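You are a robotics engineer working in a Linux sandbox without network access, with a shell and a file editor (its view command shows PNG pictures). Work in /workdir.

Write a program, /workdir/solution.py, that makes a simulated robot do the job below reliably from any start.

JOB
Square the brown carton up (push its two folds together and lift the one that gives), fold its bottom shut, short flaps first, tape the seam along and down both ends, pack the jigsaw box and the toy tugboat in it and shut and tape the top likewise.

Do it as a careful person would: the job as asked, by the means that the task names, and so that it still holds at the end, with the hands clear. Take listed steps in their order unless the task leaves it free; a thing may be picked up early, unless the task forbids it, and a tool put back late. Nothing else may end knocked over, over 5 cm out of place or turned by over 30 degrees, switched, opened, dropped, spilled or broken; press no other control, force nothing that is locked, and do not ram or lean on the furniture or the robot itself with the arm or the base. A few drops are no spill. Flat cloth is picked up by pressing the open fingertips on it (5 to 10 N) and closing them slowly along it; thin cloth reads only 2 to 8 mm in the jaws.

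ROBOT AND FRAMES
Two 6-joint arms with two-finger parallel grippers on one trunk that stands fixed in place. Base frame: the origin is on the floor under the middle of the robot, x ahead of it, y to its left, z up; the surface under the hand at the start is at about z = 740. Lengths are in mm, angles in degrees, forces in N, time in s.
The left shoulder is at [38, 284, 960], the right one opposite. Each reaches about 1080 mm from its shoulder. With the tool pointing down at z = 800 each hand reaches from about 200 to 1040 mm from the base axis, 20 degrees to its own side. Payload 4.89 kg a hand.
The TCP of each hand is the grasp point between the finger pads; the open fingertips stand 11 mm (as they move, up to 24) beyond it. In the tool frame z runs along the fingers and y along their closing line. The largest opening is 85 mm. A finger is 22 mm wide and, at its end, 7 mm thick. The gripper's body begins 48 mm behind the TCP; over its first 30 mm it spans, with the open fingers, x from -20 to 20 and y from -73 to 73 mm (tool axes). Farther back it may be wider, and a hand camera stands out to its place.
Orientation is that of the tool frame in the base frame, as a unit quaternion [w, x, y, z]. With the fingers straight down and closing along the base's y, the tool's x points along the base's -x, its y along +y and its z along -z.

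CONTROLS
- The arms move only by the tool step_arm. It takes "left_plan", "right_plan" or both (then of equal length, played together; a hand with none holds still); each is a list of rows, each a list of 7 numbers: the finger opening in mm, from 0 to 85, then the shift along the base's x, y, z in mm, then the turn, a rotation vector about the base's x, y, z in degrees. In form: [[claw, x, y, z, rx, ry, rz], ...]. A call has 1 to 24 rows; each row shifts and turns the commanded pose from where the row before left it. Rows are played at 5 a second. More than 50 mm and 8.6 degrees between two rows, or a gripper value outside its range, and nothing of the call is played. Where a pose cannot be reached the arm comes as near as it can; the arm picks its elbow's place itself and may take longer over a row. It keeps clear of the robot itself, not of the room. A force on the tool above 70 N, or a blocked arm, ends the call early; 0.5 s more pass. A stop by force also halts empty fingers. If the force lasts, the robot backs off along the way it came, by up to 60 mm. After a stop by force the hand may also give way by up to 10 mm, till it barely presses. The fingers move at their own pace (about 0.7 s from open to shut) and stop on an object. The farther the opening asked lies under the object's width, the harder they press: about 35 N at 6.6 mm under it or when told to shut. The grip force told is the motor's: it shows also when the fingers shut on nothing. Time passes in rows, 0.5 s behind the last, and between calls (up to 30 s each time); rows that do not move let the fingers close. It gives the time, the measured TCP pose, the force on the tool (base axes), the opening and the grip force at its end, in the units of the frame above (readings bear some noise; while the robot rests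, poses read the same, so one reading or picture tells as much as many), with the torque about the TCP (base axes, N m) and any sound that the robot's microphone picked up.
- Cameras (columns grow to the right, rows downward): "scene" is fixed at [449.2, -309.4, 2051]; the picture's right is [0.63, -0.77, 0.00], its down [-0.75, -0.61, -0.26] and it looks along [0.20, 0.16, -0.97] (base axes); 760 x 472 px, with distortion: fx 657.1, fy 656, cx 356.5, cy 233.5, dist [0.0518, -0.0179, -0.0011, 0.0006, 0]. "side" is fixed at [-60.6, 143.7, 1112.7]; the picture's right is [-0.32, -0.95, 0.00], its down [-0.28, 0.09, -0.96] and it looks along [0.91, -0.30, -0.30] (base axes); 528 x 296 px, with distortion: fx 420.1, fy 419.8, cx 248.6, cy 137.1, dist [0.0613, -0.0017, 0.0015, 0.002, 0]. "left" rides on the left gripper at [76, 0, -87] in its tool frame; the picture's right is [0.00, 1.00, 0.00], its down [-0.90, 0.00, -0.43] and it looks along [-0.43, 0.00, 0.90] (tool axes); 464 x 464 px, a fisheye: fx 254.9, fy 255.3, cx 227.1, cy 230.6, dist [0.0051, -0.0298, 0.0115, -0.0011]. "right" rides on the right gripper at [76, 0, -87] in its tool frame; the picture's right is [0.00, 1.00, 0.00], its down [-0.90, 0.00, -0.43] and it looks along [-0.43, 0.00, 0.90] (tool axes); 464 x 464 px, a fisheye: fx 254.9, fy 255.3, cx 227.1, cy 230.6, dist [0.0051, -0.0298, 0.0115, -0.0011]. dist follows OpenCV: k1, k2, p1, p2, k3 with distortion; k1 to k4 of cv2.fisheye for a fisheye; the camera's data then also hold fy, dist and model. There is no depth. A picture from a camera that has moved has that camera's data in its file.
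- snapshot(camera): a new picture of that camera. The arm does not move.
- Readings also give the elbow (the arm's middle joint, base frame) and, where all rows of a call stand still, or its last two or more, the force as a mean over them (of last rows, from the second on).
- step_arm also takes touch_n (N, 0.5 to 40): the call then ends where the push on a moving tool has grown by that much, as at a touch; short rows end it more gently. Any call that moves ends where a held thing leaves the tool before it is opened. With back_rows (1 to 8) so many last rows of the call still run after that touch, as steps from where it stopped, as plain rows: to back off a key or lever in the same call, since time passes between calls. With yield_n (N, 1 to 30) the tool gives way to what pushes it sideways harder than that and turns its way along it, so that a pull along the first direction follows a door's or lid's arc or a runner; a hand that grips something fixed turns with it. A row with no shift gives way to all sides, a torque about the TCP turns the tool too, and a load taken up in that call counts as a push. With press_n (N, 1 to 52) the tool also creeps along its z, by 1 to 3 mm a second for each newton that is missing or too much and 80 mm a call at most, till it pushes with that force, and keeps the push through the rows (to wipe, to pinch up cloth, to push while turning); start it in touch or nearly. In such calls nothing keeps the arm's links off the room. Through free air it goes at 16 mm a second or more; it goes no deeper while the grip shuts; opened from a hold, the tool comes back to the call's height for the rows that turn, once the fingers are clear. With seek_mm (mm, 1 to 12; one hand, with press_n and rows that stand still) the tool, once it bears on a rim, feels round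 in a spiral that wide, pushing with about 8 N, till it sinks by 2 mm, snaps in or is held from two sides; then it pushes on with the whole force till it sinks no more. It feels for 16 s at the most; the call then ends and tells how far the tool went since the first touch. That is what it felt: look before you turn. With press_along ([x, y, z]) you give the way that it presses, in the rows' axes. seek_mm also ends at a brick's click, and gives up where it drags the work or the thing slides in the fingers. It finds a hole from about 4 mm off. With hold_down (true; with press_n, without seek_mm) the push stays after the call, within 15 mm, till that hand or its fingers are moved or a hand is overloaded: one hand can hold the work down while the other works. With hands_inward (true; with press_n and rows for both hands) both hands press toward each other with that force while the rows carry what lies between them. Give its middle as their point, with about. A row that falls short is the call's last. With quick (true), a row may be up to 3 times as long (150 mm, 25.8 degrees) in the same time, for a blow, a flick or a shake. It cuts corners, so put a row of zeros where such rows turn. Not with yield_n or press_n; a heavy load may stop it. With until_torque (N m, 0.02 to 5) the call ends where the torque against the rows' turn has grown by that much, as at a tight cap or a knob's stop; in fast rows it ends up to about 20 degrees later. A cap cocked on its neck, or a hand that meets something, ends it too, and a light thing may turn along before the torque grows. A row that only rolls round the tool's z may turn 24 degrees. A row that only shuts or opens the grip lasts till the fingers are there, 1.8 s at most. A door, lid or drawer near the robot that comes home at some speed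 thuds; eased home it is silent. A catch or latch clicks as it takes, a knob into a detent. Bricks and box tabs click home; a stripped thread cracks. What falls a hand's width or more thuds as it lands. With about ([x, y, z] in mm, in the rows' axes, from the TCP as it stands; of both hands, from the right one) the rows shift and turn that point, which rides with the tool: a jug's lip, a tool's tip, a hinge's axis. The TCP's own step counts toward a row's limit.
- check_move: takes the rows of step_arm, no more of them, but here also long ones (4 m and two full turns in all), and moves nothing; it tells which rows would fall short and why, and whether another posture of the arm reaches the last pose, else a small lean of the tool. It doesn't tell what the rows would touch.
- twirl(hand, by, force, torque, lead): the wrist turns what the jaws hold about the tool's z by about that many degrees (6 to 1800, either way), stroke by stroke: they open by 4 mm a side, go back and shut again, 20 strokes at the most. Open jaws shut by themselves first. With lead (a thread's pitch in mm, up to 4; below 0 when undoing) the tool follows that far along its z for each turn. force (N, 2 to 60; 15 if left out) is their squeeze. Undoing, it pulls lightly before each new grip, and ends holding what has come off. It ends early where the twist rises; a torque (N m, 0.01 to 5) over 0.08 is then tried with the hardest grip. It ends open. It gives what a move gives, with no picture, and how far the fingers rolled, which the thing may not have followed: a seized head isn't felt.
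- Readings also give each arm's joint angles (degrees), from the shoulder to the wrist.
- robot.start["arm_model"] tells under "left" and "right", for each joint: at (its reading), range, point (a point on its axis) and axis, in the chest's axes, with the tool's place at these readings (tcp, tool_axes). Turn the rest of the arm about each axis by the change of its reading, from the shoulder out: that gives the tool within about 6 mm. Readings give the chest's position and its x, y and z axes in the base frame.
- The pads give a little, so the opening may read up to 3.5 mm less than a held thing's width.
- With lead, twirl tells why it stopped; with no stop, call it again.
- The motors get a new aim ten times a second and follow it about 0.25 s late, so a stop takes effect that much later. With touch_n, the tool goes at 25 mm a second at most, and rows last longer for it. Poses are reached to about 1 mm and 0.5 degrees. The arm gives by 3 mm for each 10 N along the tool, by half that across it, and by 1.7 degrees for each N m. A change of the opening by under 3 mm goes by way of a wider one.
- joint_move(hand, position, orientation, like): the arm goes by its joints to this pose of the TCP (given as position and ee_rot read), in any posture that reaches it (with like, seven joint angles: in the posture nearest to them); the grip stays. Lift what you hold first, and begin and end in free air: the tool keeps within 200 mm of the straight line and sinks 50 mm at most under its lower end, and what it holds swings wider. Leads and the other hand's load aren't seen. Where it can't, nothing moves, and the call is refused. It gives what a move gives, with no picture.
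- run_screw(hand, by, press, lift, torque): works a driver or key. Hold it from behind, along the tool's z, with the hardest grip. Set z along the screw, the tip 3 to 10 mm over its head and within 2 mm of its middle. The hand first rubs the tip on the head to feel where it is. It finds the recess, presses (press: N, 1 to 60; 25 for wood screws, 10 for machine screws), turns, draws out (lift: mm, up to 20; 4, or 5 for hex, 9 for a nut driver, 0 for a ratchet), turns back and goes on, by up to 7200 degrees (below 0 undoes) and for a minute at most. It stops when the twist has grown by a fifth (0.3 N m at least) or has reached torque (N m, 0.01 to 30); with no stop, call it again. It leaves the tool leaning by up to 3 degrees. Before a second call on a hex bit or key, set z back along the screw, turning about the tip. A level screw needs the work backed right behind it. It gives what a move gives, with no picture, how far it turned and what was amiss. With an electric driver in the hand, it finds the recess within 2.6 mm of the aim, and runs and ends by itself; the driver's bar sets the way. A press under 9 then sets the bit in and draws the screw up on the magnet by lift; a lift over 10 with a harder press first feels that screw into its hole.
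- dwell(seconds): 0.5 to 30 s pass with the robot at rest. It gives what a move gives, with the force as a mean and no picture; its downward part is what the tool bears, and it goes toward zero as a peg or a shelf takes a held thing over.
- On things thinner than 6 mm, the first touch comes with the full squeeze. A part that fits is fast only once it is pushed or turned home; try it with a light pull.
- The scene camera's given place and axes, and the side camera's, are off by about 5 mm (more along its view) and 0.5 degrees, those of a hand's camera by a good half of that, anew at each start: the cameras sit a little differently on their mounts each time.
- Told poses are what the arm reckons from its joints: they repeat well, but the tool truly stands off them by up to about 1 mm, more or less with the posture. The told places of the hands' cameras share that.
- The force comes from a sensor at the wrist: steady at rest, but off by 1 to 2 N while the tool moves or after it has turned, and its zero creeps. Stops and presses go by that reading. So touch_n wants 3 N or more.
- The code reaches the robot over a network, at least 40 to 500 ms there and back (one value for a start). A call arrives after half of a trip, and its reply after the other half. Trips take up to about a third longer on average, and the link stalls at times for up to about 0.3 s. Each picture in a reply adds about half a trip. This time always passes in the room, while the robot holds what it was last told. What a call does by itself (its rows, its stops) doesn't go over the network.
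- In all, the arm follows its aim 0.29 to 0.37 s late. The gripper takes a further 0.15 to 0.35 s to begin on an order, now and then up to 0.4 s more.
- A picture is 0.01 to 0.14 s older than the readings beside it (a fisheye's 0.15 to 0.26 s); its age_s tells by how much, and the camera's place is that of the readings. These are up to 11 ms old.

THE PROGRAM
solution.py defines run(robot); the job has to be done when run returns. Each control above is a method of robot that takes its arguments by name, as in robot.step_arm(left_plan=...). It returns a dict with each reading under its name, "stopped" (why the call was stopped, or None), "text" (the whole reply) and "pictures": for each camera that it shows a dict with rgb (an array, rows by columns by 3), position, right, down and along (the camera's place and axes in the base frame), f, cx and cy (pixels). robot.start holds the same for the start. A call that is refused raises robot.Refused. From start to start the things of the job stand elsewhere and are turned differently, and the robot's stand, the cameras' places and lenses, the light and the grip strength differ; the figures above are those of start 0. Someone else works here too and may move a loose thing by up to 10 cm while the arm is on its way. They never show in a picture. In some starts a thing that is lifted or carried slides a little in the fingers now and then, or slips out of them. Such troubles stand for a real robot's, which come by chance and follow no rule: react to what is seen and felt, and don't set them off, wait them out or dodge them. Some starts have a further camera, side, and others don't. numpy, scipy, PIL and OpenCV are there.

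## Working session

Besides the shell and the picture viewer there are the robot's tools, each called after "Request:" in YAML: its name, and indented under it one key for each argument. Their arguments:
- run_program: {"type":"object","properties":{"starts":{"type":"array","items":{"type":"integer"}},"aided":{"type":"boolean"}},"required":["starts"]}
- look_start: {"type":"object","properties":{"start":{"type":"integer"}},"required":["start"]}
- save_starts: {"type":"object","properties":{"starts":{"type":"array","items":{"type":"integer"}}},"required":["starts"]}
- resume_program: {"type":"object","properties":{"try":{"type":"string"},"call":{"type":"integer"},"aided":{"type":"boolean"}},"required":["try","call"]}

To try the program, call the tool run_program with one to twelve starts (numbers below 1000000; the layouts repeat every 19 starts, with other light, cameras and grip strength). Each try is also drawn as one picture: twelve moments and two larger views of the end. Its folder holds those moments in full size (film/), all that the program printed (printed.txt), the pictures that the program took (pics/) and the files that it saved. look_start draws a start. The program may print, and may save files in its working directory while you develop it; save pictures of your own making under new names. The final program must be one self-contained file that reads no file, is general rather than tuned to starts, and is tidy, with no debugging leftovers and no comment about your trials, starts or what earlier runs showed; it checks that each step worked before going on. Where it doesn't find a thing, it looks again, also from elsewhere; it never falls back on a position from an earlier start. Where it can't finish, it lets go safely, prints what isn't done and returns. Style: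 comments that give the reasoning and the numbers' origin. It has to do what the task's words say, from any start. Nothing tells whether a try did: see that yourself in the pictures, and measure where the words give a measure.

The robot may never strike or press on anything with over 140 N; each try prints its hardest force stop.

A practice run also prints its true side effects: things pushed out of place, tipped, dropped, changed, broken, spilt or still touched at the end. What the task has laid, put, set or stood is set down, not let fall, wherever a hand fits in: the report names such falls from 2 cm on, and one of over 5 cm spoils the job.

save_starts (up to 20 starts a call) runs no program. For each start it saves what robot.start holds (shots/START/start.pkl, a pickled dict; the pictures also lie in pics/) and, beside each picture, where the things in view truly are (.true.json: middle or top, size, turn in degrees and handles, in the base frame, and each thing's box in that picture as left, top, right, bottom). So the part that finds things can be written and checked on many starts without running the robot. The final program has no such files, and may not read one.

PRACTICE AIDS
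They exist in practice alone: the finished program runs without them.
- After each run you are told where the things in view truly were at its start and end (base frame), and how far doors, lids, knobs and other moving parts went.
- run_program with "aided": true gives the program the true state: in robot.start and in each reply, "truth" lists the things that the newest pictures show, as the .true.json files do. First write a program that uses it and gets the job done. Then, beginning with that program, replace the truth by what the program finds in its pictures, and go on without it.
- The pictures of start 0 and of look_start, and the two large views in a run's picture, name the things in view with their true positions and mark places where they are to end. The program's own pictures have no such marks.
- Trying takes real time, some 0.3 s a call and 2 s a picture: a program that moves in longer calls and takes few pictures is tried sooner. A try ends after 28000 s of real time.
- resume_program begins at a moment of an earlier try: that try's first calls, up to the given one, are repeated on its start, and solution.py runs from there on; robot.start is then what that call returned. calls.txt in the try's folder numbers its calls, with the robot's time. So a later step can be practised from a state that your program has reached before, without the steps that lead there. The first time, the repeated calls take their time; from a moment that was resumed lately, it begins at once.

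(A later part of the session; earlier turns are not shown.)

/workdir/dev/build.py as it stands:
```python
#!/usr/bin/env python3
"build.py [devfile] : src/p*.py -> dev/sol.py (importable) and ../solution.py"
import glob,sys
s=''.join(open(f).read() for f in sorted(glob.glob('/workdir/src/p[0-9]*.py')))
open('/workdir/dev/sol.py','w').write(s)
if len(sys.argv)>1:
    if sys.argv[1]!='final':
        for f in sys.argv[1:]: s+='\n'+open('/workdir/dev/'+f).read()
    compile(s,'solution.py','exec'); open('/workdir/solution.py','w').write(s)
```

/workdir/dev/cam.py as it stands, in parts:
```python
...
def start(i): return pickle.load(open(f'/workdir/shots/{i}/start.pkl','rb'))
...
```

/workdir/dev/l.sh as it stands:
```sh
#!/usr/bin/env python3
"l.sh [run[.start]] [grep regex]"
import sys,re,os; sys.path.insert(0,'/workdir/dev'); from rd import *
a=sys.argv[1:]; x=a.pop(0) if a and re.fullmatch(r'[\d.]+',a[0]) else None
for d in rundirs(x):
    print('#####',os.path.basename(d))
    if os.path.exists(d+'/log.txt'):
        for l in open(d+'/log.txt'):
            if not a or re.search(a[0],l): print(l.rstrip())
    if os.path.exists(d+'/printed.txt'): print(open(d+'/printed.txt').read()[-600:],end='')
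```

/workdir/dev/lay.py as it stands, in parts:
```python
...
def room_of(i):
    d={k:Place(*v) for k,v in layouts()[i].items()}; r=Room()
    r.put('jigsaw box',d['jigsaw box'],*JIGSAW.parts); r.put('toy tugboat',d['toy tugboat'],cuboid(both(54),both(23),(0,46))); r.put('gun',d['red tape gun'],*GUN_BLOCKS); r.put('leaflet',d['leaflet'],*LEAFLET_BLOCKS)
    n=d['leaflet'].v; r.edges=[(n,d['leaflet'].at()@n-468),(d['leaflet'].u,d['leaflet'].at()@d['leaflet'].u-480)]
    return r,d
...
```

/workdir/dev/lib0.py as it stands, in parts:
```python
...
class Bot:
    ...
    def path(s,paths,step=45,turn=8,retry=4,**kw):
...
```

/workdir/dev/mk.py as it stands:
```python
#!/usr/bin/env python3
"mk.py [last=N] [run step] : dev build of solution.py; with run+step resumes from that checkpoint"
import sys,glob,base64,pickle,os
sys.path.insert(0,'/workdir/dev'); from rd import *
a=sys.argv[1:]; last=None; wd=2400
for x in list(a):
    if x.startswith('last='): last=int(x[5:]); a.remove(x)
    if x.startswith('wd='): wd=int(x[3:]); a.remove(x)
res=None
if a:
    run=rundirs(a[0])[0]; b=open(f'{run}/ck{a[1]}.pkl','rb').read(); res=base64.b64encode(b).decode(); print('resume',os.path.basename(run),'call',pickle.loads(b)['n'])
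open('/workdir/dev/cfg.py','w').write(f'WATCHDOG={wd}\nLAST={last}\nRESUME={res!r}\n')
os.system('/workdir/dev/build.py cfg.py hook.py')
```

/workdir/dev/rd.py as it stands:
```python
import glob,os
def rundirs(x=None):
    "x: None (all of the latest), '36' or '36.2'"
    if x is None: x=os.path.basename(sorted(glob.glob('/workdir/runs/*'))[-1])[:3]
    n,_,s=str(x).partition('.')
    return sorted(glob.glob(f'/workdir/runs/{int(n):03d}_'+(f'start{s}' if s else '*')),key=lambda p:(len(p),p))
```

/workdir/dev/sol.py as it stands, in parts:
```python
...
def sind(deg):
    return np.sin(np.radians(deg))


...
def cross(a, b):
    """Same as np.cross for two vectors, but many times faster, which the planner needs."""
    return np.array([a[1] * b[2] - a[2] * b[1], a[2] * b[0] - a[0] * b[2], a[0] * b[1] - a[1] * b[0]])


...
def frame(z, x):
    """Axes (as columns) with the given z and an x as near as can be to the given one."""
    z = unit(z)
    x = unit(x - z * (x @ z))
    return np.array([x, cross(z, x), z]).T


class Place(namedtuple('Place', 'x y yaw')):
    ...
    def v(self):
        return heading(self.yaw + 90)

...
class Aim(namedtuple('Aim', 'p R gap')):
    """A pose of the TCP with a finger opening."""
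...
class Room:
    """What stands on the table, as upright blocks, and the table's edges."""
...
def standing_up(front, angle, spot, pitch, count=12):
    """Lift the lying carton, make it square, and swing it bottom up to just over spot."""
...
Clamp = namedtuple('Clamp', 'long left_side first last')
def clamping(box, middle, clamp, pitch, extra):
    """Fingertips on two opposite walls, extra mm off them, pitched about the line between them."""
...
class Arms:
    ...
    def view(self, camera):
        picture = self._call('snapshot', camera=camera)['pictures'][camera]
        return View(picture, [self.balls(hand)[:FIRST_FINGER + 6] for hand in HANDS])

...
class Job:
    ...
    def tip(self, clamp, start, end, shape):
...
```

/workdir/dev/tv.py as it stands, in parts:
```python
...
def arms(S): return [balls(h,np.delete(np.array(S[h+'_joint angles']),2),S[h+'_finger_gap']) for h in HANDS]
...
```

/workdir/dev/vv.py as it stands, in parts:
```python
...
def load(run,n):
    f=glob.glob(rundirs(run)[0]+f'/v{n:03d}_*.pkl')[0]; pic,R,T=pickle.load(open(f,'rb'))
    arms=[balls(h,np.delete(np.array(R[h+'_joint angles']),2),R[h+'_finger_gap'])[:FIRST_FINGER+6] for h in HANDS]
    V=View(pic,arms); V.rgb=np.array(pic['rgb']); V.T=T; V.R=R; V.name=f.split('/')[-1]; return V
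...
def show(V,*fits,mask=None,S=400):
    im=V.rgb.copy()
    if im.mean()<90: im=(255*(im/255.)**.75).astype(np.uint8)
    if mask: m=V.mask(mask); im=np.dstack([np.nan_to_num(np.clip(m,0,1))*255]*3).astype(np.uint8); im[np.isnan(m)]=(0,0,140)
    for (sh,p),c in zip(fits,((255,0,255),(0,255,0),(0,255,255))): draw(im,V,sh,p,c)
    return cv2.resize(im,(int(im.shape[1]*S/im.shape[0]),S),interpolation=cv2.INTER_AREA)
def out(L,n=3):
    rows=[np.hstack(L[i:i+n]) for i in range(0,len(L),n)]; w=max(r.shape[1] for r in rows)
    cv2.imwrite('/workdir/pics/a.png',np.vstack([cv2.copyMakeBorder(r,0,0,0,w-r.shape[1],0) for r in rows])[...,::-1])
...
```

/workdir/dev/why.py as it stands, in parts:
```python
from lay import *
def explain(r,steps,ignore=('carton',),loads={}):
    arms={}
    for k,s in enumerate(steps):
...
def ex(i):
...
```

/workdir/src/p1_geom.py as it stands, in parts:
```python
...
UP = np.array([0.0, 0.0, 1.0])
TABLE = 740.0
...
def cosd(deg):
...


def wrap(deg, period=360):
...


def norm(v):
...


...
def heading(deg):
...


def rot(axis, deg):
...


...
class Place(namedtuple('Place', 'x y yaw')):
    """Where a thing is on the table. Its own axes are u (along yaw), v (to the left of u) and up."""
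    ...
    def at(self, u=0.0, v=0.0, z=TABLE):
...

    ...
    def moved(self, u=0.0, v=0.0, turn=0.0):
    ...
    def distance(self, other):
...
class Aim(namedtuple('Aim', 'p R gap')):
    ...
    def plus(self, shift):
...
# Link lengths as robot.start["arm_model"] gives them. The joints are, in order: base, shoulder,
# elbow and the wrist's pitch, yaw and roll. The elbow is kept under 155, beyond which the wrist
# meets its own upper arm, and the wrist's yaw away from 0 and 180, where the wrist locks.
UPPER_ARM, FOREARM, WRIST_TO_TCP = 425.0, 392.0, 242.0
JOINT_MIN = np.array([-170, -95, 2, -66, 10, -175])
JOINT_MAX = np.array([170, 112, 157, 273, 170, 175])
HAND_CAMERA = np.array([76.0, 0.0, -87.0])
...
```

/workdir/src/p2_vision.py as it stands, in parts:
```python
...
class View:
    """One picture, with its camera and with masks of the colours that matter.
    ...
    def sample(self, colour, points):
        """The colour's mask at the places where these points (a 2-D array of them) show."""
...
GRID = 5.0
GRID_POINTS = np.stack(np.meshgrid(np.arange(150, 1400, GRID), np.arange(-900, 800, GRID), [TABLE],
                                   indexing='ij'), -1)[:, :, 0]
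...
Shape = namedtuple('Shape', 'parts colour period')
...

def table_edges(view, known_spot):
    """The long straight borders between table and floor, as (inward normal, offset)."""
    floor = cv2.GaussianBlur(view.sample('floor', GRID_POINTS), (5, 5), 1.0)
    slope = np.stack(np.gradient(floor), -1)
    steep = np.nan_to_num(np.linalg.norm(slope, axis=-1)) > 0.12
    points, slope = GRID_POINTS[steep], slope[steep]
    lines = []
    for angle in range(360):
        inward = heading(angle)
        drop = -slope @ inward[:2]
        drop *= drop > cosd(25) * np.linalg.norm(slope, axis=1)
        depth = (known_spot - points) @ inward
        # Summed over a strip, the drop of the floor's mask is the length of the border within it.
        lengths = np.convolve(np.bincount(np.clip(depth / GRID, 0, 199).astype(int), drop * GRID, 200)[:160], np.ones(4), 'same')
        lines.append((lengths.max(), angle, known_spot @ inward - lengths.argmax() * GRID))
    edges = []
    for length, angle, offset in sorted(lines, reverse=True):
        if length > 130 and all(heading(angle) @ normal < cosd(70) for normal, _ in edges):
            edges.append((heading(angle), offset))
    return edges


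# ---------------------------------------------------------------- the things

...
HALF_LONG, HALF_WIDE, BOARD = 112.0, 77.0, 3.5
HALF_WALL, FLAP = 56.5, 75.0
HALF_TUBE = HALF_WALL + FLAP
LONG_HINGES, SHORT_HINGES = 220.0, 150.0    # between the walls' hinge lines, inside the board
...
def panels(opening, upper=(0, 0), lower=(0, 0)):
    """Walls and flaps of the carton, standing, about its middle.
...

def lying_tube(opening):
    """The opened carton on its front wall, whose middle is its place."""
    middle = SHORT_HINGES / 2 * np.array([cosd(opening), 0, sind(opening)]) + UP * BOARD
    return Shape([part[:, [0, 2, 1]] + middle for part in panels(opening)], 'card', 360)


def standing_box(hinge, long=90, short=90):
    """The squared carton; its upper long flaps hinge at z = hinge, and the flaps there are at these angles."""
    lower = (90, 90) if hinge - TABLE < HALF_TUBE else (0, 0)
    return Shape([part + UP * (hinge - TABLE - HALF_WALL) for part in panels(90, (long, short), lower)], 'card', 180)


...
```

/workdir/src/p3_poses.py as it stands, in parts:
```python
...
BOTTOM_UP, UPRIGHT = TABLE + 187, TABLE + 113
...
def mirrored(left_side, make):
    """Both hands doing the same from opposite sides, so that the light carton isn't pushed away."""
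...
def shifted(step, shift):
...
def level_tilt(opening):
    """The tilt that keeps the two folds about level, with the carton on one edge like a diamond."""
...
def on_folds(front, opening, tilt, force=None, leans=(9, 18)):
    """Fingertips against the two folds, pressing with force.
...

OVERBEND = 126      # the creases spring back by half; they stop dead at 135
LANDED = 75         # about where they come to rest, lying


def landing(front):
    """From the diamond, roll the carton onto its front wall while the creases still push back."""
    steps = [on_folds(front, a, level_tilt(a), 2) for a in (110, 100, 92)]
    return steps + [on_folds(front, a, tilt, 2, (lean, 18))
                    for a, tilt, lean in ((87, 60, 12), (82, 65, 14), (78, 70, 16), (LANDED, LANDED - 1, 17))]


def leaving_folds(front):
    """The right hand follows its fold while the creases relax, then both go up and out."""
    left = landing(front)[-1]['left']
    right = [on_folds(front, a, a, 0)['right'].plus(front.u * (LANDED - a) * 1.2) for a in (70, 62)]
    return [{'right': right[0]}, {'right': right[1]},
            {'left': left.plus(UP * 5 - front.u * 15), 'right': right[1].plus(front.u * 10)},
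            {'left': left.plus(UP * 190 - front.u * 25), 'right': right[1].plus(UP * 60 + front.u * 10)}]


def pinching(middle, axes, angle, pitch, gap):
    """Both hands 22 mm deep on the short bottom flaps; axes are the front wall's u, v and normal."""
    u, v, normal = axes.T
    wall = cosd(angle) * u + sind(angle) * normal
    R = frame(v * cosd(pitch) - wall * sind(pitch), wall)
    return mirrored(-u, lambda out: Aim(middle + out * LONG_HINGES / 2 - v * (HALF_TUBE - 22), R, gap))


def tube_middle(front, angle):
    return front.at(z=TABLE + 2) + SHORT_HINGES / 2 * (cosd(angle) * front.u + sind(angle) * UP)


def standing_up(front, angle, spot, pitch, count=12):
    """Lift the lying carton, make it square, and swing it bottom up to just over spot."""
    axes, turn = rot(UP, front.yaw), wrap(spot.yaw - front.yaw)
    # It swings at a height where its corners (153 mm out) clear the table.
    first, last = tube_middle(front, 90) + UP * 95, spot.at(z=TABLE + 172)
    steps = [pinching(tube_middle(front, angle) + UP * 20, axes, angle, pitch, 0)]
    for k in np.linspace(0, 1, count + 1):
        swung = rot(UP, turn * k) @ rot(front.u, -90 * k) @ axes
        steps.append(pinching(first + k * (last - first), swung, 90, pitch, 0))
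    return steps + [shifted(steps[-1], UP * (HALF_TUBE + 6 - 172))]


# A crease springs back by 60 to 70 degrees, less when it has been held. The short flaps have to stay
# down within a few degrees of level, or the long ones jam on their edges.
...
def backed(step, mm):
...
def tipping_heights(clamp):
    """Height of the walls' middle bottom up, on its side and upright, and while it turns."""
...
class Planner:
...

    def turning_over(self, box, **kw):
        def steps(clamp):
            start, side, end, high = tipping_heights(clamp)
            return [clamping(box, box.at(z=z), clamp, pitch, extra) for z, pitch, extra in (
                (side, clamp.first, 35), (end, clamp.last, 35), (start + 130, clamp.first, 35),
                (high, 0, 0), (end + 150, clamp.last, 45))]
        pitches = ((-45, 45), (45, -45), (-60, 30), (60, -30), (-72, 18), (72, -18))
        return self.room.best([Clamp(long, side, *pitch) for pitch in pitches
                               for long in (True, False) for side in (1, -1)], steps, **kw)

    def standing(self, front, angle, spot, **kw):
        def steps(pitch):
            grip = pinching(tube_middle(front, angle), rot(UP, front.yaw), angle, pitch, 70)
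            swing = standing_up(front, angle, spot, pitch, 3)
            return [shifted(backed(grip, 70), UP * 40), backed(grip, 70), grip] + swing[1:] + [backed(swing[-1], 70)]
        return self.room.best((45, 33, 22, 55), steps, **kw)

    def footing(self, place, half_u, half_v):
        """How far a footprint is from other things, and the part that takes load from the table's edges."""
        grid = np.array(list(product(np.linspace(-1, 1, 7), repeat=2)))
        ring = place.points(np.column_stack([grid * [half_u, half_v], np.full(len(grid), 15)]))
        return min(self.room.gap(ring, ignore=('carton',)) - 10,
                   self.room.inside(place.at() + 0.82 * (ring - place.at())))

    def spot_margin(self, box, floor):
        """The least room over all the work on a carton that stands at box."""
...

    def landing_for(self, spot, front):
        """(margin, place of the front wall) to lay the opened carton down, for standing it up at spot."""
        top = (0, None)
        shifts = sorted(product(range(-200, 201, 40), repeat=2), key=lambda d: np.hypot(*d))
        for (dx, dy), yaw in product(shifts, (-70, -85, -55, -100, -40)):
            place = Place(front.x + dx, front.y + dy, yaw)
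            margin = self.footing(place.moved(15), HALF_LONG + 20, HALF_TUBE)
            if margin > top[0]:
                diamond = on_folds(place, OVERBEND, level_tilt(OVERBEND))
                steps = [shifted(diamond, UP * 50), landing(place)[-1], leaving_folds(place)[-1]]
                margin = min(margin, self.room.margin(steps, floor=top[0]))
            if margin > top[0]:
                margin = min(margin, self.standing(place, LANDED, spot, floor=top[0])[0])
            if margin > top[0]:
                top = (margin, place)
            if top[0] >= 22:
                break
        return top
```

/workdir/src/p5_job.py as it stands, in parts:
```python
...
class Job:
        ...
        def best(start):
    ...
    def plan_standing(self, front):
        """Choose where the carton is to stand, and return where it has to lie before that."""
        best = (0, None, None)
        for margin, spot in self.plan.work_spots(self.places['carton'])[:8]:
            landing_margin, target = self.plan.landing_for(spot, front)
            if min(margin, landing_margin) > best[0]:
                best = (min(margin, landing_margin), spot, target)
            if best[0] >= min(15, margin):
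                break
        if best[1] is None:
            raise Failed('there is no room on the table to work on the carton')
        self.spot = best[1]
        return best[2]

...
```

```bash
cd /workdir/dev; grep -h "W=" ../runs/020_*/log.txt | tail -12 | cut -c1-200; echo; grep -h "W=" ../runs/022_*/log.txt | head -14 | cut -c1-200; grep -n "def stand" -A28 e10.py | head -5; tail -25 e10.py | cut -c1-220
```

```text
126 d=178.3 Wd=126.3 L[565,-87,929] F[-3,2,2] R[745,-187,903] F[4,-2,-1] C[637,-128,827] y-29 t52 W=128  
moved L[629,-48,930] F[-3,6,5] R[683,-245,905] F[2,-4,-2] C[650,-130,828] y-75 t52 W=130  
92 d=259.3 Wd=93.2 L[618,-11,887] F[-2,3,2] R[695,-289,885] F[0,-2,1] C[644,-111,806] y-74 t36 W=95  
land d=295.4 Wd=75.7 L[607,30,762] F[-2,4,2] R[684,-250,904] F[0,-1,3] C[640,-93,746] y-74 t2 W=78  
rel L[607,30,762] F[-1,2,2] R[696,-292,892] F[0,-1,0] C[640,-95,742] y-74 t0 W=74  
free L[599,59,961] F[-2,2,2] R[704,-322,972] F[0,-1,0] C[640,-95,742] y-74 t0 W=74  
pre L[441,-81,888] F[0,4,3] R[503,-291,890] F[2,-11,-2] C[640,-95,742] y-74 t0 W=74  
in L[510,-40,813] F[0,4,4] R[572,-249,814] F[3,-11,-1] C[640,-95,742] y-74 t0 W=74  
shut L[510,-38,813] F[-2,8,4] R[573,-251,815] F[4,-16,-2] C[641,-96,742] y-74 t0 W=74 Lb=2 Rb=1  
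lift L[504,-18,905] F[-3,7,2] R[567,-230,908] F[3,-15,-2] C[640,-95,831] y-74 t0 W=90 Lb=2  
up L[529,-120,1013] F[-3,3,2] R[752,-118,1015] F[6,-8,-1] C[641,-195,905] y0 t91 W=90 Lb=2 Rb=-1  
down L[529,-120,982] F[-4,2,6] R[752,-118,983] F[8,-8,1] C[641,-195,873] y1 t90 Kt=1 W=90 Lb=1  

open L[529,-121,982] F[-2,4,1] R[752,-118,982] F[4,-8,0] C[641,-193,871] y1 t90 Kt=1 W=89  
off L[530,-58,1044] F[-2,3,2] R[750,-67,1033] F[4,-9,0] C[641,-193,871] y1 t90 Kt=1 W=89  
dwell L[530,-58,1044] F[-3,3,2] R[750,-67,1033] F[4,-8,0] C[641,-193,871] y1 t90 Kt=1 W=89  
pre L[499,-115,999] F[1,-2,-2] R[783,-117,999] F[0,0,0] C[641,-193,871] y1 t90 Kt=1 W=89  
a=10 L[522,-115,998] F[-3,-2,-2] R[759,-116,998] F[4,0,0] C[640,-193,871] y1 t90 Kt=1 W=88 Lb=10 Rb=10  
a=25 L[535,-115,994] F[-4,-3,0] R[746,-116,994] F[5,0,1] C[639,-194,872] y1 t90 Kt=1 W=88 Lb=25 Rb=24  
a=40 L[548,-116,987] F[-4,-2,-1] R[734,-117,988] F[5,0,2] C[639,-194,871] y1 t90 Kt=1 W=88 Lb=40 Rb=39  
a=55 L[558,-116,978] F[-4,-2,0] R[723,-117,978] F[4,0,2] C[639,-194,871] y1 t90 Kt=1 W=88 Lb=54 Rb=55  
a=70 L[566,-115,965] F[-2,-2,1] R[716,-117,965] F[3,0,4] C[639,-194,871] y1 t90 Kt=1 W=88 Lb=69 Rb=71  
a=85 L[570,-115,953] F[-3,-2,3] R[713,-117,954] F[2,0,6] C[639,-194,871] y1 t90 Kt=1 W=88 Lb=83 Rb=84  
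a=100 L[570,-115,938] F[-1,-2,4] R[712,-117,938] F[0,-2,6] C[639,-194,871] y1 t90 Kt=1 W=88 Lb=107 Rb=110  
a=115 L[567,-115,925] F[1,0,3] R[715,-117,925] F[-1,0,6] C[639,-194,871] y1 t90 Kt=1 W=88 Lb=128 Rb=132  
a=130 L[560,-115,912] F[2,-1,1] R[722,-116,912] F[-2,0,4] C[639,-194,871] y1 t90 Kt=1 W=88 Lb=148 Rb=151  
a=110 L[568,-115,927] F[3,-2,-1] R[713,-117,927] F[-3,1,1] C[640,-194,871] y1 t90 Kt=1 W=88 Lb=124 Rb=127  
39:def stand(robot,B):
40-    T=tru(B.last); c=T['brown carton']; C=np.array(c['centre'],float); W=[T[n]['now'] for n in T if n.endswith(('left wall','right wall'))][0]
41-    u=hd(c['yaw']); v=hd(c['yaw']+90)
42-    def hands(M,A,W,back=0,g=None):
43-        "M centre of the tube, A its axes (u, v, n of the front wall)"
    B.path({'left':[(B.cmd['left'][0]-u*15+Z*5,None,None),(B.cmd['left'][0]-u*30+Z*200,None,None)],'right':[(B.cmd['right'][0]+u*15,None,None),(B.cmd['right'][0]+u*30+Z*80,None,None)]}); st(B,'free'); B.snap('scene')
def stand(robot,B):
    T=tru(B.last); c=T['brown carton']; C=np.array(c['centre'],float); W=[T[n]['now'] for n in T if n.endswith(('left wall','right wall'))][0]
    u=hd(c['yaw']); v=hd(c['yaw']+90)
    def hands(M,A,W,back=0,g=None):
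        "M centre of the tube, A its axes (u, v, n of the front wall)"
        u,v,n=A.T; w=cosd(W)*u+sind(W)*n; z=v*cosd(45)-w*sind(45); R=frame(z,x=v+w)
        return {h:(M+s*110*u-v*(131.5-22)-z*back,R,g) for h,s in(('left',-1),('right',1))}
    def mv(seq,tag,**kw):
        hs=[hands(*s) for s in seq]; B.path({h:[k[h] for k in hs] for h in('left','right')},**kw); st(B,tag)
    A=np.stack([u,v,Z],1); M=lambda W: C+75*(cosd(W)*u+sind(W)*Z)
    H=hands(M(W),A,W,110,50)
    for h in('right','left'):
        log(h,r0(ik(h,*H[h][:2])))
        B.go(h,H[h][0]*[1,1,0]+Z*980); jgo(B,h,H[h][0]*[1,1,0]+Z*980,H[h][1],50); B.go(h,*H[h])
    st(B,'pre'); B.snap('scene')
    mv([(M(W),A,W,0,50)],'in',step=25)
    mv([(M(W),A,W,0,0)],'shut'); log(B.last['left_finger_gap'],B.last['right_finger_gap'])
    mv([(M(W)+Z*20,A,W),(M(90)+Z*90,A,90)],'lift',step=20); log(B.last['left_wrist_torque'],B.last['right_wrist_torque'])
    P=np.array([640,-120,0.]); M0=M(90)+Z*90; M1=P+Z*905
    seq=[(M0+(M1-M0)*k/12,rot(Z,-c['yaw']*k/12)@rot(u,-90*k/12)@A,90) for k in range(1,13)]
    mv(seq,'up'); B.snap('scene')
    mv([(P+Z*(740+131.5),seq[-1][1],90)],'down',step=10); B.snap('scene')
def run(robot):
    B=Bot(robot); square(robot,B); stand(robot,B)
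```

```bash
cd /workdir/dev
cat > t3.py <<'E'
from vv import *
L=[]
for r in ('38.6','38.1'):
    n=int(sorted(glob.glob(rundirs(r)[0]+'/v*_scene.pkl'))[0].split('/v')[-1][:3]); V=load(r,n); L+=[show(V,S=330),show(V,mask='floor',S=330)]
out(L,2)
E
timeout 100 python3 t3.py
```

```text
(no output)
```

View /workdir/pics/a.png

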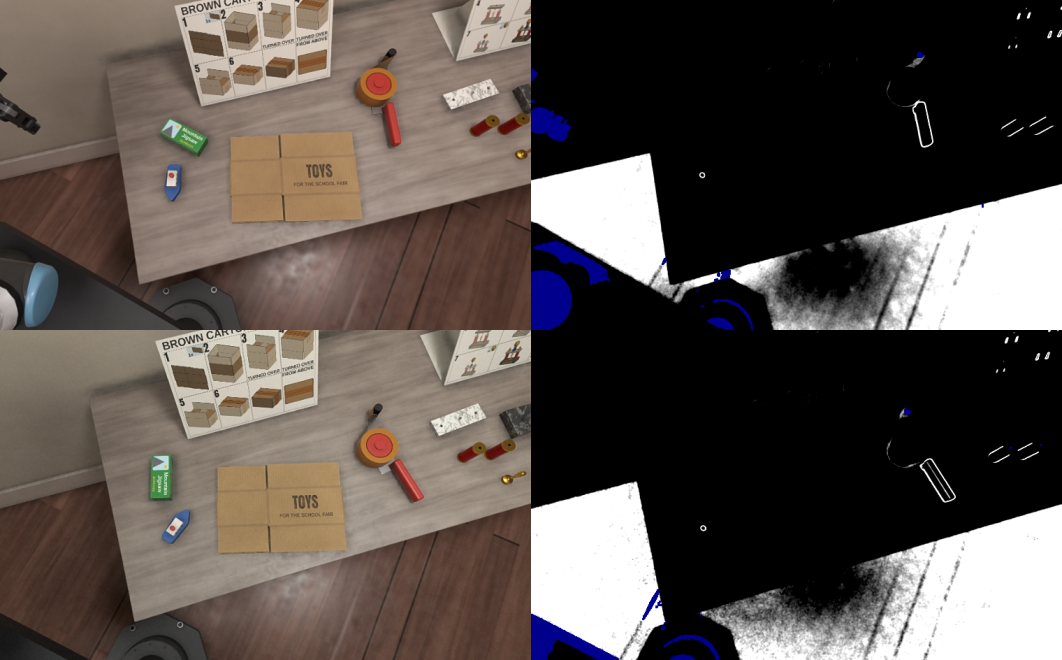

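```bash
cd /workdir; python3 - <<'E'
def sub(p,pairs):
    s=open(p).read()
    for a,b in pairs:
        if isinstance(a,tuple): i=s.index(a[0]); j=s.index(a[1],i); s=s[:i]+b+s[j:]
        else:
            assert a in s,a
            s=s.replace(a,b)
    open(p,'w').write(s)
open('dev/ed.py','w').write('''def sub(p,pairs):
    p='/workdir/src/'+p; s=open(p).read()
    for a,b in pairs:
        if isinstance(a,tuple): i=s.index(a[0]); j=s.index(a[1],i+1); s=s[:i]+b+s[j:]
        else:
            assert a in s,a
            s=s.replace(a,b)
    open(p,'w').write(s)
''')
sub('src/p1_geom.py',[("""The elbow is kept under 155, beyond which the wrist
# meets its own upper arm, and the wrist's yaw away from 0 and 180, where the wrist locks.""","""Beyond about 157 the elbow brings the wrist against
# the upper arm, and the wrist's yaw brings the hand against the forearm; near 0 the wrist locks."""),
("273, 170, 175]","273, 155, 175]")])
sub('src/p2_vision.py',[(("def table_edges(","# ---------------------------------------------------------------- the things"),'''def table_edges(view, known_spot):
    """The straight borders between table and floor, as (inward normal, offset), the longest first."""
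    floor = view.sample('floor', GRID_POINTS)
    # Colours blend into the floor's along the rim of anything red: drop such thin lines.
    broad = cv2.morphologyEx(np.nan_to_num(floor), cv2.MORPH_OPEN, np.ones((4, 4), np.uint8))
    slope = np.stack(np.gradient(cv2.GaussianBlur(broad + 0 * floor, (5, 5), 1.0)), -1)
    steep = np.nan_to_num(np.linalg.norm(slope, axis=-1)) > 0.1
    points, slope = GRID_POINTS[steep], slope[steep]
    lines = []
    for angle in range(360):
        inward = heading(angle)
        drop, depth = -slope @ inward[:2], (known_spot - points) @ inward
        facing = (drop > cosd(25) * np.linalg.norm(slope, axis=1)) & (depth > 60)
        # Summed over a strip, the drop of the floor's mask is the length of the border within it.
        lengths = np.bincount((depth[facing] / GRID).astype(int), drop[facing] * GRID, 160)[:160]
        lengths = np.convolve(lengths, np.ones(4), 'same')
        lines.append((lengths.max(), angle, known_spot @ inward - lengths.argmax() * GRID))
    longest = max(lines)[1]
    sides = [max(line for line in lines if abs(wrap(line[1] - longest - turn)) <= 2) for turn in (0, 90, -90)]
    return [(heading(angle), offset) for length, angle, offset in sides if length > 100]


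'''),
("def standing_box(hinge, long=90, short=90):","def standing_box(hinge, long=90, short=90, opening=90):"),
("panels(90, (long, short), lower)], 'card', 180)","panels(opening, (long, short), lower)],\n                 'card', 180)")])
sub('src/p3_poses.py',[
("""OVERBEND = 126      # the creases spring back by half; they stop dead at 135
LANDED = 75         # about where they come to rest, lying
""","""OVERBEND = 126      # the creases spring back by 60 degrees, less when held; they stop dead at 135
LANDED = 80         # about where they come to rest after that
"""),
(("    steps = [on_folds(front, a, level_tilt(a), 2) for a in (110, 100, 92)]","def leaving_folds"),'''    steps = [on_folds(front, a, level_tilt(a), 2) for a in (114, 104)]
    return steps + [on_folds(front, a, tilt, 2, (lean, 18))
                    for a, tilt, lean in ((97, 66, 11), (93, 72, 13), (89, 78, 15), (85, 84, 17))]


'''),
("    right = [on_folds(front, a, a, 0)['right'].plus(front.u * (LANDED - a) * 1.2) for a in (70, 62)]","    right = [on_folds(front, a, a, 0)['right'].plus(front.u * (85 - a) * 0.7) for a in (76, 64)]"),
("UP * 190 - front.u * 25)","UP * 190 - front.u * 30)"),
("""def tube_middle(front, angle):""",'''def pinching_upright(box, opening, pitch, gap):
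    """The same grip on the carton that stands bottom up at box."""
    axes = rot(UP, box.yaw) @ rot(heading(0), -90)
    return pinching(box.at(z=TABLE + HALF_TUBE), axes, opening, pitch, gap)


def tube_middle(front, angle):'''),
("steps.append(pinching(first + k * (last - first), swung, 90, pitch, 0))","steps.append(pinching(first + k * (last - first), swung, 91, pitch, 0))"),
("""        return self.room.best((45, 33, 22, 55), steps, **kw)
""",'''        return self.room.best((45, 33, 57, 22), steps, **kw)

    def carrying(self, box, spot, **kw):
        def steps(pitch):
            first, last = pinching_upright(box, 90, pitch, 50), pinching_upright(spot, 90, pitch, 50)
            return [backed(first, 70), first, shifted(first, UP * 65), shifted(last, UP * 65), last]
        return self.room.best((0, -15, 15, -30, 30), steps, **kw)
'''),
(("    def landing_for(","\0") if False else "    def landing_for(self, spot, front):","    def landing_for_old(self, spot, front):"),
])
s=open('src/p3_poses.py').read(); s=s[:s.index("    def landing_for_old")]
s+='''    def stand_for(self, front, angle, spot, floor=0):
        """(margin, (place, pitch of the hands)) to stand up the carton that lies at front.

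        Best is the spot itself; else the carton is stood where it lies and carried there afterwards.
        """
        top = (floor, None)
        middle = Place(*tube_middle(front, 90)[:2], front.yaw)
        between = Place(*np.mean([middle, spot], axis=0))
        for place in (spot, between, middle._replace(yaw=between.yaw), between._replace(yaw=front.yaw), middle):
            margin, pitch = self.standing(front, angle, place, floor=top[0])
            margin = min(margin, self.footing(place, HALF_LONG + 2, HALF_WIDE + 2))
            if margin > top[0] and place is not spot:
                margin = min(margin, self.carrying(place, spot, floor=top[0])[0])
            if margin > top[0]:
                top = (margin, (place, pitch))
            if top[0] >= 15:
                break
        return top

    def landing_for(self, front, spot):
        """(margin, place of the front wall) to lay the opened carton down, for standing it up at spot."""
        top = (0, None)
        shifts = sorted(product(range(-200, 201, 40), repeat=2), key=lambda d: np.hypot(*d))
        for (dx, dy), yaw in product(shifts, (-75, -90, -62, -105)):
            place = Place(front.x + dx, front.y + dy, yaw)
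            margin = self.footing(place.moved(15), HALF_LONG + 20, HALF_TUBE)
            if margin > top[0]:
                diamond = on_folds(place, OVERBEND, level_tilt(OVERBEND))
                steps = [shifted(diamond, UP * 50), landing(place)[-1], leaving_folds(place)[-1]]
                margin = min(margin, self.room.margin(steps, floor=top[0]))
            if margin > top[0]:
                margin = min(margin, self.stand_for(place, LANDED, spot, top[0])[0])
            if margin > top[0]:
                top = (margin, place)
            if top[0] >= 18:
                break
        return top
'''
open('src/p3_poses.py','w').write(s)
sub('src/p5_job.py',[("self.plan.landing_for(spot, front)","self.plan.landing_for(front, spot)"),("self.places['carton'])[:8]","self.places['carton'])[:4]")])
E
cd dev; ./build.py; cat > t.py <<'E'
from lay import *
import sys
class R: pass
for i in map(int,sys.argv[1:]):
    r,d=room_of(i); rb=R(); rb.start=S=cam.start(i); job=Job(rb); job.room.blocks=r.blocks; job.room.edges=r.edges; job.places['carton']=C=d['brown carton']; t0=time.time()
    try: t=job.plan_standing(C.moved(-75)); m,(st,pi)=job.plan.stand_for(t,LANDED,job.spot); s=f'spot {np.round(job.spot)} m{job.plan.spot_margin(job.spot,0):.0f} land {np.round(t)} m{m:.0f} stand {np.round(st) if st is not job.spot else "direct"} p{pi} moved {t.distance(C.moved(-75)):.0f}'
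    except Failed as e: s=str(e)
    t1=time.time(); V=View(S['pictures']['scene'],arms(S)); lf=d['leaflet']
    print(i,s,'%.0fs'%(t1-t0),[(int(np.degrees(np.arctan2(n[1],n[0]))),int(o-n@lf.at())) for n,o in table_edges(V,C.at())],flush=True)
E
(timeout 500 python3 t.py 0 2 4 6 8 10 12 14 16 18 > o1.txt 2>&1 &) ; timeout 500 python3 t.py 1 3 5 7 9 11 13 15 17 > o2.txt 2>&1; sleep 20; sort -n o1.txt o2.txt
```

```text
0 spot [ 680. -125.  -20.] m31 land [ 743. -200.  -75.] m2 stand direct p22 moved 89 11s [(42, -475), (-49, -481)]
1 spot [ 640. -124.  -20.] m29 land [ 678. -127.  -75.] m5 stand [ 659. -125.  -75.] p33 moved 40 9s [(-49, -484)]
2 spot [ 660. -129.   20.] m27 land [ 639. -128.  -62.] m34 stand direct p45 moved 0 5s [(42, -472), (-49, -486)]
3 spot [ 680. -137.  -20.] m32 land [ 759. -223.  -75.] m4 stand direct p22 moved 144 13s [(-49, -475), (41, -467)]
4 there is no room on the table to work on the carton 10s [(42, -473), (-49, -483)]
5 spot [600. -55. -20.] m31 land [626. -73. -62.] m10 stand [613. -64. -62.] p33 moved 126 15s [(42, -484), (-48, -479)]
6 spot [ 660. -107.   20.] m24 land [616. -41. -62.] m33 stand direct p45 moved 0 12s [(-48, -466), (42, -452)]
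7 there is no room on the table to work on the carton 15s [(42, -535), (-48, -464)]
8 there is no room on the table to work on the carton 4s [(-93, -494), (-3, -724)]
9 spot [600.  44.   0.] m36 land [ 637. -120.  -62.] m10 stand [ 637. -120.  -62.] p33 moved 165 20s [(42, -472), (-49, -494)]
10 there is no room on the table to work on the carton 8s [(-48, -490), (42, -474)]
11 spot [ 680. -155.  -20.] m30 land [ 631. -149.  -62.] m16 stand [ 631. -149.  -62.] p33 moved 89 7s [(42, -474), (-49, -490)]
12 spot [ 600. -106.  -20.] m28 land [695. -72. -62.] m22 stand direct p33 moved 40 14s [(-48, -483)]
13 there is no room on the table to work on the carton 12s [(-48, -470), (42, -520)]
14 spot [640.  30.   0.] m36 land [573.  -8. -62.] m5 stand [573.  -8. -62.] p33 moved 80 22s [(-48, -481)]
15 spot [600. -74. -40.] m36 land [604. -16. -62.] m12 stand [602. -45. -62.] p33 moved 40 15s [(42, -469), (-48, -481)]
16 there is no room on the table to work on the carton 12s [(87, -482), (-1, -565)]
17 spot [640. -50. -10.] m35 land [ 637. -141.  -62.] m20 stand [ 637. -141.  -62.] p33 moved 165 18s [(-48, -487), (42, -457)]
18 there is no room on the table to work on the carton 16s [(42, -456), (-48, -476)]
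```

```bash
cd /workdir/dev; cat > t2.py <<'E'
from why import *
e,d,P=ex(4); print({k:np.round(v) for k,v in d.items()})
for yaw,pitch in ((-75,33),(-62,33),(-90,45)):
    f=d['brown carton'].moved(-75)._replace(yaw=yaw); print(yaw,pitch,'footing',P.footing(f.moved(15), HALF_LONG + 20, HALF_TUBE))
    grip = pinching(tube_middle(f, 80), rot(UP, f.yaw), 80, pitch, 70); sw=standing_up(f,80,Place(*tube_middle(f,90)[:2],yaw),pitch,2)
    explain(e,[backed(grip,70),grip,sw[-1],backed(sw[-1],70)])
# clamp on short walls
r=Room()
for yaw in (-30,-45,-60,-75,-90):
  print('yaw',yaw)
  for y in (50,-25,-100,-175,-250):
    row=''
    for x in (560,620,680,740,800):
        b=Place(x,y,yaw)
        def steps(c): return [clamping(b,b.at(z=z),c,p,ex_) for z,p,ex_ in ((817+130,c.first,35),(817,c.first,35),(907,0,0),(871,c.last,35),(871+150,c.last,45))]
        m,c=r.best([Clamp(False,-1,a,a-90) for a in (45,30,60,15,75)]+[Clamp(False,-1,-a,90-a) for a in ()],steps)
        m2,c2=r.best([Clamp(False,-1,-a,90-a) for a in (45,30,60,15,75)],steps)
        row+=' %4.0f/%4.0f'%(max(m,-99),max(m2,-99))
    print(y,row)
E
timeout 300 python3 t2.py
```

```text
{'brown carton': array([785., -86., -62.]), 'jigsaw box': array([640., 234., 133.]), 'toy tugboat': array([487., 124., 143.]), 'red tape gun': array([1063., -311.,   54.]), 'leaflet': array([1015.,   90.,  -48.])}
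-75 33 footing 45.5392230244384
  0 l q[43, 42, 110, 187, 139, -144] j47 tab118 obs72 self268 r q[3, 39, 133, 228, 75, -178] j-9 tab112 obs236 self177 aa77
  1 l q[37, 49, 106, 194, 136, -150] j57 tab80 obs49 self276 r q[6, 47, 122, 226, 77, -177] j-5 tab74 obs222 self208 aa77
  2 l q[12, 57, 26, 53, 75, -156] j27 tab263 obs161 self368 right UNREACH [ 778. -126.  987.] aa234
  3 left UNREACH [ 758.   97. 1046.] right UNREACH [ 815. -116. 1046.] aa234
-62 33 footing 63.124803137528204
  0 l q[47, 43, 98, 155, 147, -117] j25 tab118 obs85 self287 r q[-6, 39, 127, 217, 57, 168] j22 tab118 obs277 self210 aa77
  1 l q[42, 49, 98, 167, 145, -126] j30 tab80 obs64 self288 r q[-1, 48, 117, 217, 61, 171] j12 tab79 obs259 self231 aa77
  2 l q[11, 47, 45, 66, 70, -145] j89 tab263 obs174 self354 right UNREACH [ 802. -117.  987.] aa234
  3 l q[9, 55, 22, 50, 70, -147] j18 tab322 obs155 self359 right UNREACH [ 835.  -99. 1046.] aa288
-90 45 footing 34.96928325667869
  0 l q[32, 34, 117, 188, 119, -162] j38 tab139 obs87 self247 r q[15, 29, 131, 206, 94, -162] j39 tab139 obs201 self194 aa77
  1 l q[28, 42, 111, 193, 116, -165] j29 tab90 obs57 self264 r q[15, 40, 123, 208, 94, -163] j37 tab90 obs187 self230 aa77
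  2 left UNREACH [750.  90. 987.] right UNREACH [ 750. -130.  987.] aa77
  3 left UNREACH [ 799.   91. 1036.] right UNREACH [ 799. -129. 1036.] aa77
yaw -30
50   -99/ -99  -99/ -99  -99/ -99  -99/ -99  -99/ -99
-25   -99/ -99  -99/ -99  -99/ -99  -99/ -99  -99/ -99
-100   -99/ -99  -99/ -99  -99/ -99  -99/ -99  -99/ -99
-175   -99/ -99  -99/ -99  -99/ -99  -99/ -99  -99/ -99
-250   -99/ -99  -99/ -99  -99/ -99  -99/ -99  -99/ -99
yaw -45
50    17/  -9   15/ -99  -99/ -99  -99/ -99  -99/ -99
-25    40/   6    9/  -8  -99/ -99  -99/ -99  -99/ -99
-100    13/  -8  -99/ -99  -99/ -99  -99/ -99  -99/ -99
-175   -10/ -99  -99/ -99  -99/ -99  -99/ -99  -99/ -99
-250     1/ -99  -99/ -99  -99/ -99  -99/ -99  -99/ -99
yaw -60
50    19/  17   34/ -13   39/ -13  -99/ -99  -99/ -99
-25    40/  30   56/  17   32/ -12  -99/ -99  -99/ -99
-100    65/  50   47/  34   17/ -12  -99/ -99  -99/ -99
-175    36/  39   28/  32    9/ -11  -99/ -99  -99/ -99
-250    35/  15   17/ -99    0/ -99  -99/ -99  -99/ -99
yaw -75
50    29/  28   45/  33   66/  27   41/ -13  -99/ -99
-25    38/  41   62/  53   85/  43   41/ -13    3/ -99
-100    62/  65   65/  63   68/  43   41/ -13   10/ -99
-175    65/  65   65/  65   55/  43   35/ -13    8/ -99
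-250    48/  52   65/  57   48/  40   20/ -13   -3/ -99
yaw -90
50    38/  41   65/  65   65/  65   28/  43   42/ -12
-25    42/  45   65/  65   65/  65   33/  43   29/ -12
-100    32/  34   62/  64   65/  65   86/  43   42/ -12
-175    30/  30   59/  60   65/  42   67/  35   41/ -13
-250    37/  35   65/  64   35/  43   29/   1   28/ -13
```

```bash
cd /workdir/dev
cat > /tmp/e.py <<'E'
import sys; sys.path.insert(0,'/workdir/dev')
from ed import sub
sub('p2_vision.py',[(("def lying_tube(","def standing_box"),'''def lying_tube(opening):
    """The opened carton, lying on its front wall."""
    middle = UP * (SHORT_HINGES / 2 * sind(opening) + BOARD)
    return Shape([part[:, [0, 2, 1]] + middle for part in panels(opening)], 'card', 180 if opening == 90 else 360)


'''),("'card', 180 if opening == 90 else 360)","'card', 360)")])
sub('p3_poses.py',[
(("def pinching(middle","# A crease springs back"),'''def front_of(middle, opening):
    """The place of the front wall, from that of the lying carton's middle."""
    return middle.moved(-SHORT_HINGES / 2 * cosd(opening))


def pinching(box, opening, pitch, gap):
    """Both hands 22 mm deep on the upright short flaps of the carton that stands bottom up."""
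    wall = heading(box.yaw + opening)
    R = frame(-UP * cosd(pitch[0]) - wall * sind(pitch[0]), wall * pitch[1])
    return mirrored(-box.u, lambda out: Aim(box.at(z=BOTTOM_UP + FLAP - 22) + out * LONG_HINGES / 2
                                            + cross(wall, UP) * (out @ box.u) * BOARD / 2, R, gap))


'''),
("def pinching(box, opening, pitch, gap):","def pinching(box, opening, pitch, camera_side, gap):"),
("R = frame(-UP * cosd(pitch[0]) - wall * sind(pitch[0]), wall * pitch[1])","R = frame(-UP * cosd(pitch) - wall * sind(pitch), wall * camera_side)"),
(("    def turning_over(","    def footing("),'''    def tipping(self, box, clamps, stages, **kw):
        """The clamp to tip the carton with; stages are indices into its tipping_heights."""
        def steps(clamp):
            heights = tipping_heights(clamp)
            poses = [(heights[3], 0, 0)]
            for first, last in zip(stages, stages[1:]):
                poses += [(heights[last] + 150, clamp.last, 45), (heights[last], clamp.last, 35),
                          (heights[first] + 130, clamp.first, 35), (heights[first], clamp.first, 35)]
            return [clamping(box, box.at(z=z), clamp, pitch, extra) for z, pitch, extra in poses]
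        return self.room.best(clamps, steps, **kw)

    def standing(self, middle, **kw):
        """From lying to bottom up: the bottom flaps point along -v."""
        return self.tipping(middle, [Clamp(False, -1, -pitch, 90 - pitch) for pitch in (45, 57, 68, 33)], (1, 0), **kw)

    def turning_over(self, box, **kw):
        pitches = ((-45, 45), (45, -45), (-60, 30), (60, -30), (-72, 18), (72, -18))
        clamps = [Clamp(long, side, *pitch) for pitch in pitches for long in (True, False) for side in (1, -1)]
        return self.tipping(box, clamps, (0, 1, 2), **kw)

    def carrying(self, box, spot, **kw):
        def steps(way):
            first, last = pinching(box, 90, *way, 50), pinching(spot, 90, *way, 50)
            return [backed(first, 90), first, shifted(first, UP * 65), shifted(last, UP * 65), last]
        return self.room.best(product((0, -15, 15, -30, 30), (1, -1)), steps, **kw)

'''),
])
s=open('/workdir/src/p3_poses.py').read(); s=s[:s.index("    def stand_for")]
s+='''    def landing_for(self, front, spot):
        """(margin, place of the front wall) to lay the opened carton down, on its way to spot."""
        top = (0, None)
        shifts = sorted(product(range(-200, 201, 40), repeat=2), key=lambda d: np.hypot(*d))
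        for (dx, dy), yaw in product(shifts, (-62, -75, -90)):
            place = Place(front.x + dx, front.y + dy, yaw)
            middle = place.moved(SHORT_HINGES / 2 * cosd(LANDED))
            margin = self.footing(middle, HALF_LONG + 20, HALF_TUBE)
            if margin > top[0]:
                diamond = on_folds(place, OVERBEND, level_tilt(OVERBEND))
                steps = [shifted(diamond, UP * 50), landing(place)[-1], leaving_folds(place)[-1]]
                margin = min(margin, self.room.margin(steps, floor=top[0]))
            if margin > top[0]:
                margin = min(margin, self.standing(middle, floor=top[0])[0])
            if margin > top[0]:
                margin = min(margin, self.carrying(middle, spot, floor=top[0])[0])
            if margin > top[0]:
                top = (margin, place)
            if top[0] >= 22:
                break
        return top
'''
open('/workdir/src/p3_poses.py','w').write(s)
E
python3 /tmp/e.py; ./build.py; sed -i 's/m,(st,pi)=job.plan.stand_for(t,LANDED,job.spot)/m=job.plan.standing(t.moved(13)); st=job.plan.carrying(t.moved(13),job.spot)/; s/ m{m:.0f} stand {np.round(st) if st is not job.spot else "direct"} p{pi}/ m{m[0]:.0f} p{m[1].first} carry {st[0]:.0f} {st[1]}/; s/,\[(int(np.degrees.*,flush/,flush/' t.py
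(timeout 500 python3 t.py 0 2 4 6 8 10 12 14 16 18 > o1.txt 2>&1 &) ; timeout 500 python3 t.py 1 3 5 7 9 11 13 15 17 > o2.txt 2>&1; sleep 15; sort -n o1.txt o2.txt
```

```text
0 spot [ 680. -125.  -20.] m31 land [ 703. -120.  -90.] m23 p-57 carry 88 (0, -1) moved 0 5s
1 spot [ 720. -124.  -10.] m28 land [ 758. -127.  -90.] m17 p-68 carry 79 (-15, -1) moved 40 4s
2 spot [ 660. -129.   20.] m27 land [ 679. -168.  -90.] m33 p-57 carry 75 (0, -1) moved 57 6s
3 spot [ 720. -137.  -10.] m30 land [ 719. -143.  -90.] m28 p-57 carry 53 (0, -1) moved 57 5s
4 spot [700. -51. -10.] m31 land [710. -20. -75.] m13 p-68 carry 40 (0, -1) moved 40 4s
5 spot [600. -20. -10.] m36 land [586.   7. -62.] m25 p-57 carry 142 (0, -1) moved 40 9s
6 spot [600. -37. -10.] m31 land [616. -41. -75.] m40 p-45 carry 152 (0, -1) moved 0 9s
7 spot [ 700. -100.  -10.] m32 land [718. -37. -90.] m23 p-57 carry 66 (0, -1) moved 80 7s
8 spot [ 760. -180.    0.] m7 land [791. -96. -90.] m18 p-68 carry 4 (0, -1) moved 89 2s
9 spot [600.  44.   0.] m36 land [597.  40. -75.] m27 p-45 carry 77 (0, -1) moved 0 10s
10 spot [ 700. -101.  -10.] m31 land [ 776. -137.  -90.] m12 p-68 carry 96 (-15, -1) moved 40 4s
11 spot [680. -85. -10.] m33 land [ 711. -189.  -90.] m31 p-57 carry 122 (-15, -1) moved 0 6s
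12 spot [640. -71. -10.] m26 land [655. -72. -90.] m26 p-57 carry 126 (0, -1) moved 57 8s
13 spot [660. -91. -20.] m31 land [740. -99. -90.] m26 p-57 carry 62 (0, -1) moved 126 4s
14 spot [640.  30.   0.] m36 land [573.  72. -75.] m27 p-45 carry 43 (0, -1) moved 0 11s
15 spot [640. -39. -10.] m36 land [644. -16. -90.] m27 p-57 carry 106 (0, -1) moved 0 8s
16 spot [660.  37.  10.] m26 land [676.   5. -90.] m40 p-45 carry 41 (-15, -1) moved 40 8s
17 spot [640. -50. -10.] m35 land [637.  19. -75.] m44 p-57 carry 113 (0, -1) moved 40 9s
18 spot [700. -94. -10.] m34 land [707. -70. -90.] m27 p-57 carry 63 (0, -1) moved 40 7s
```

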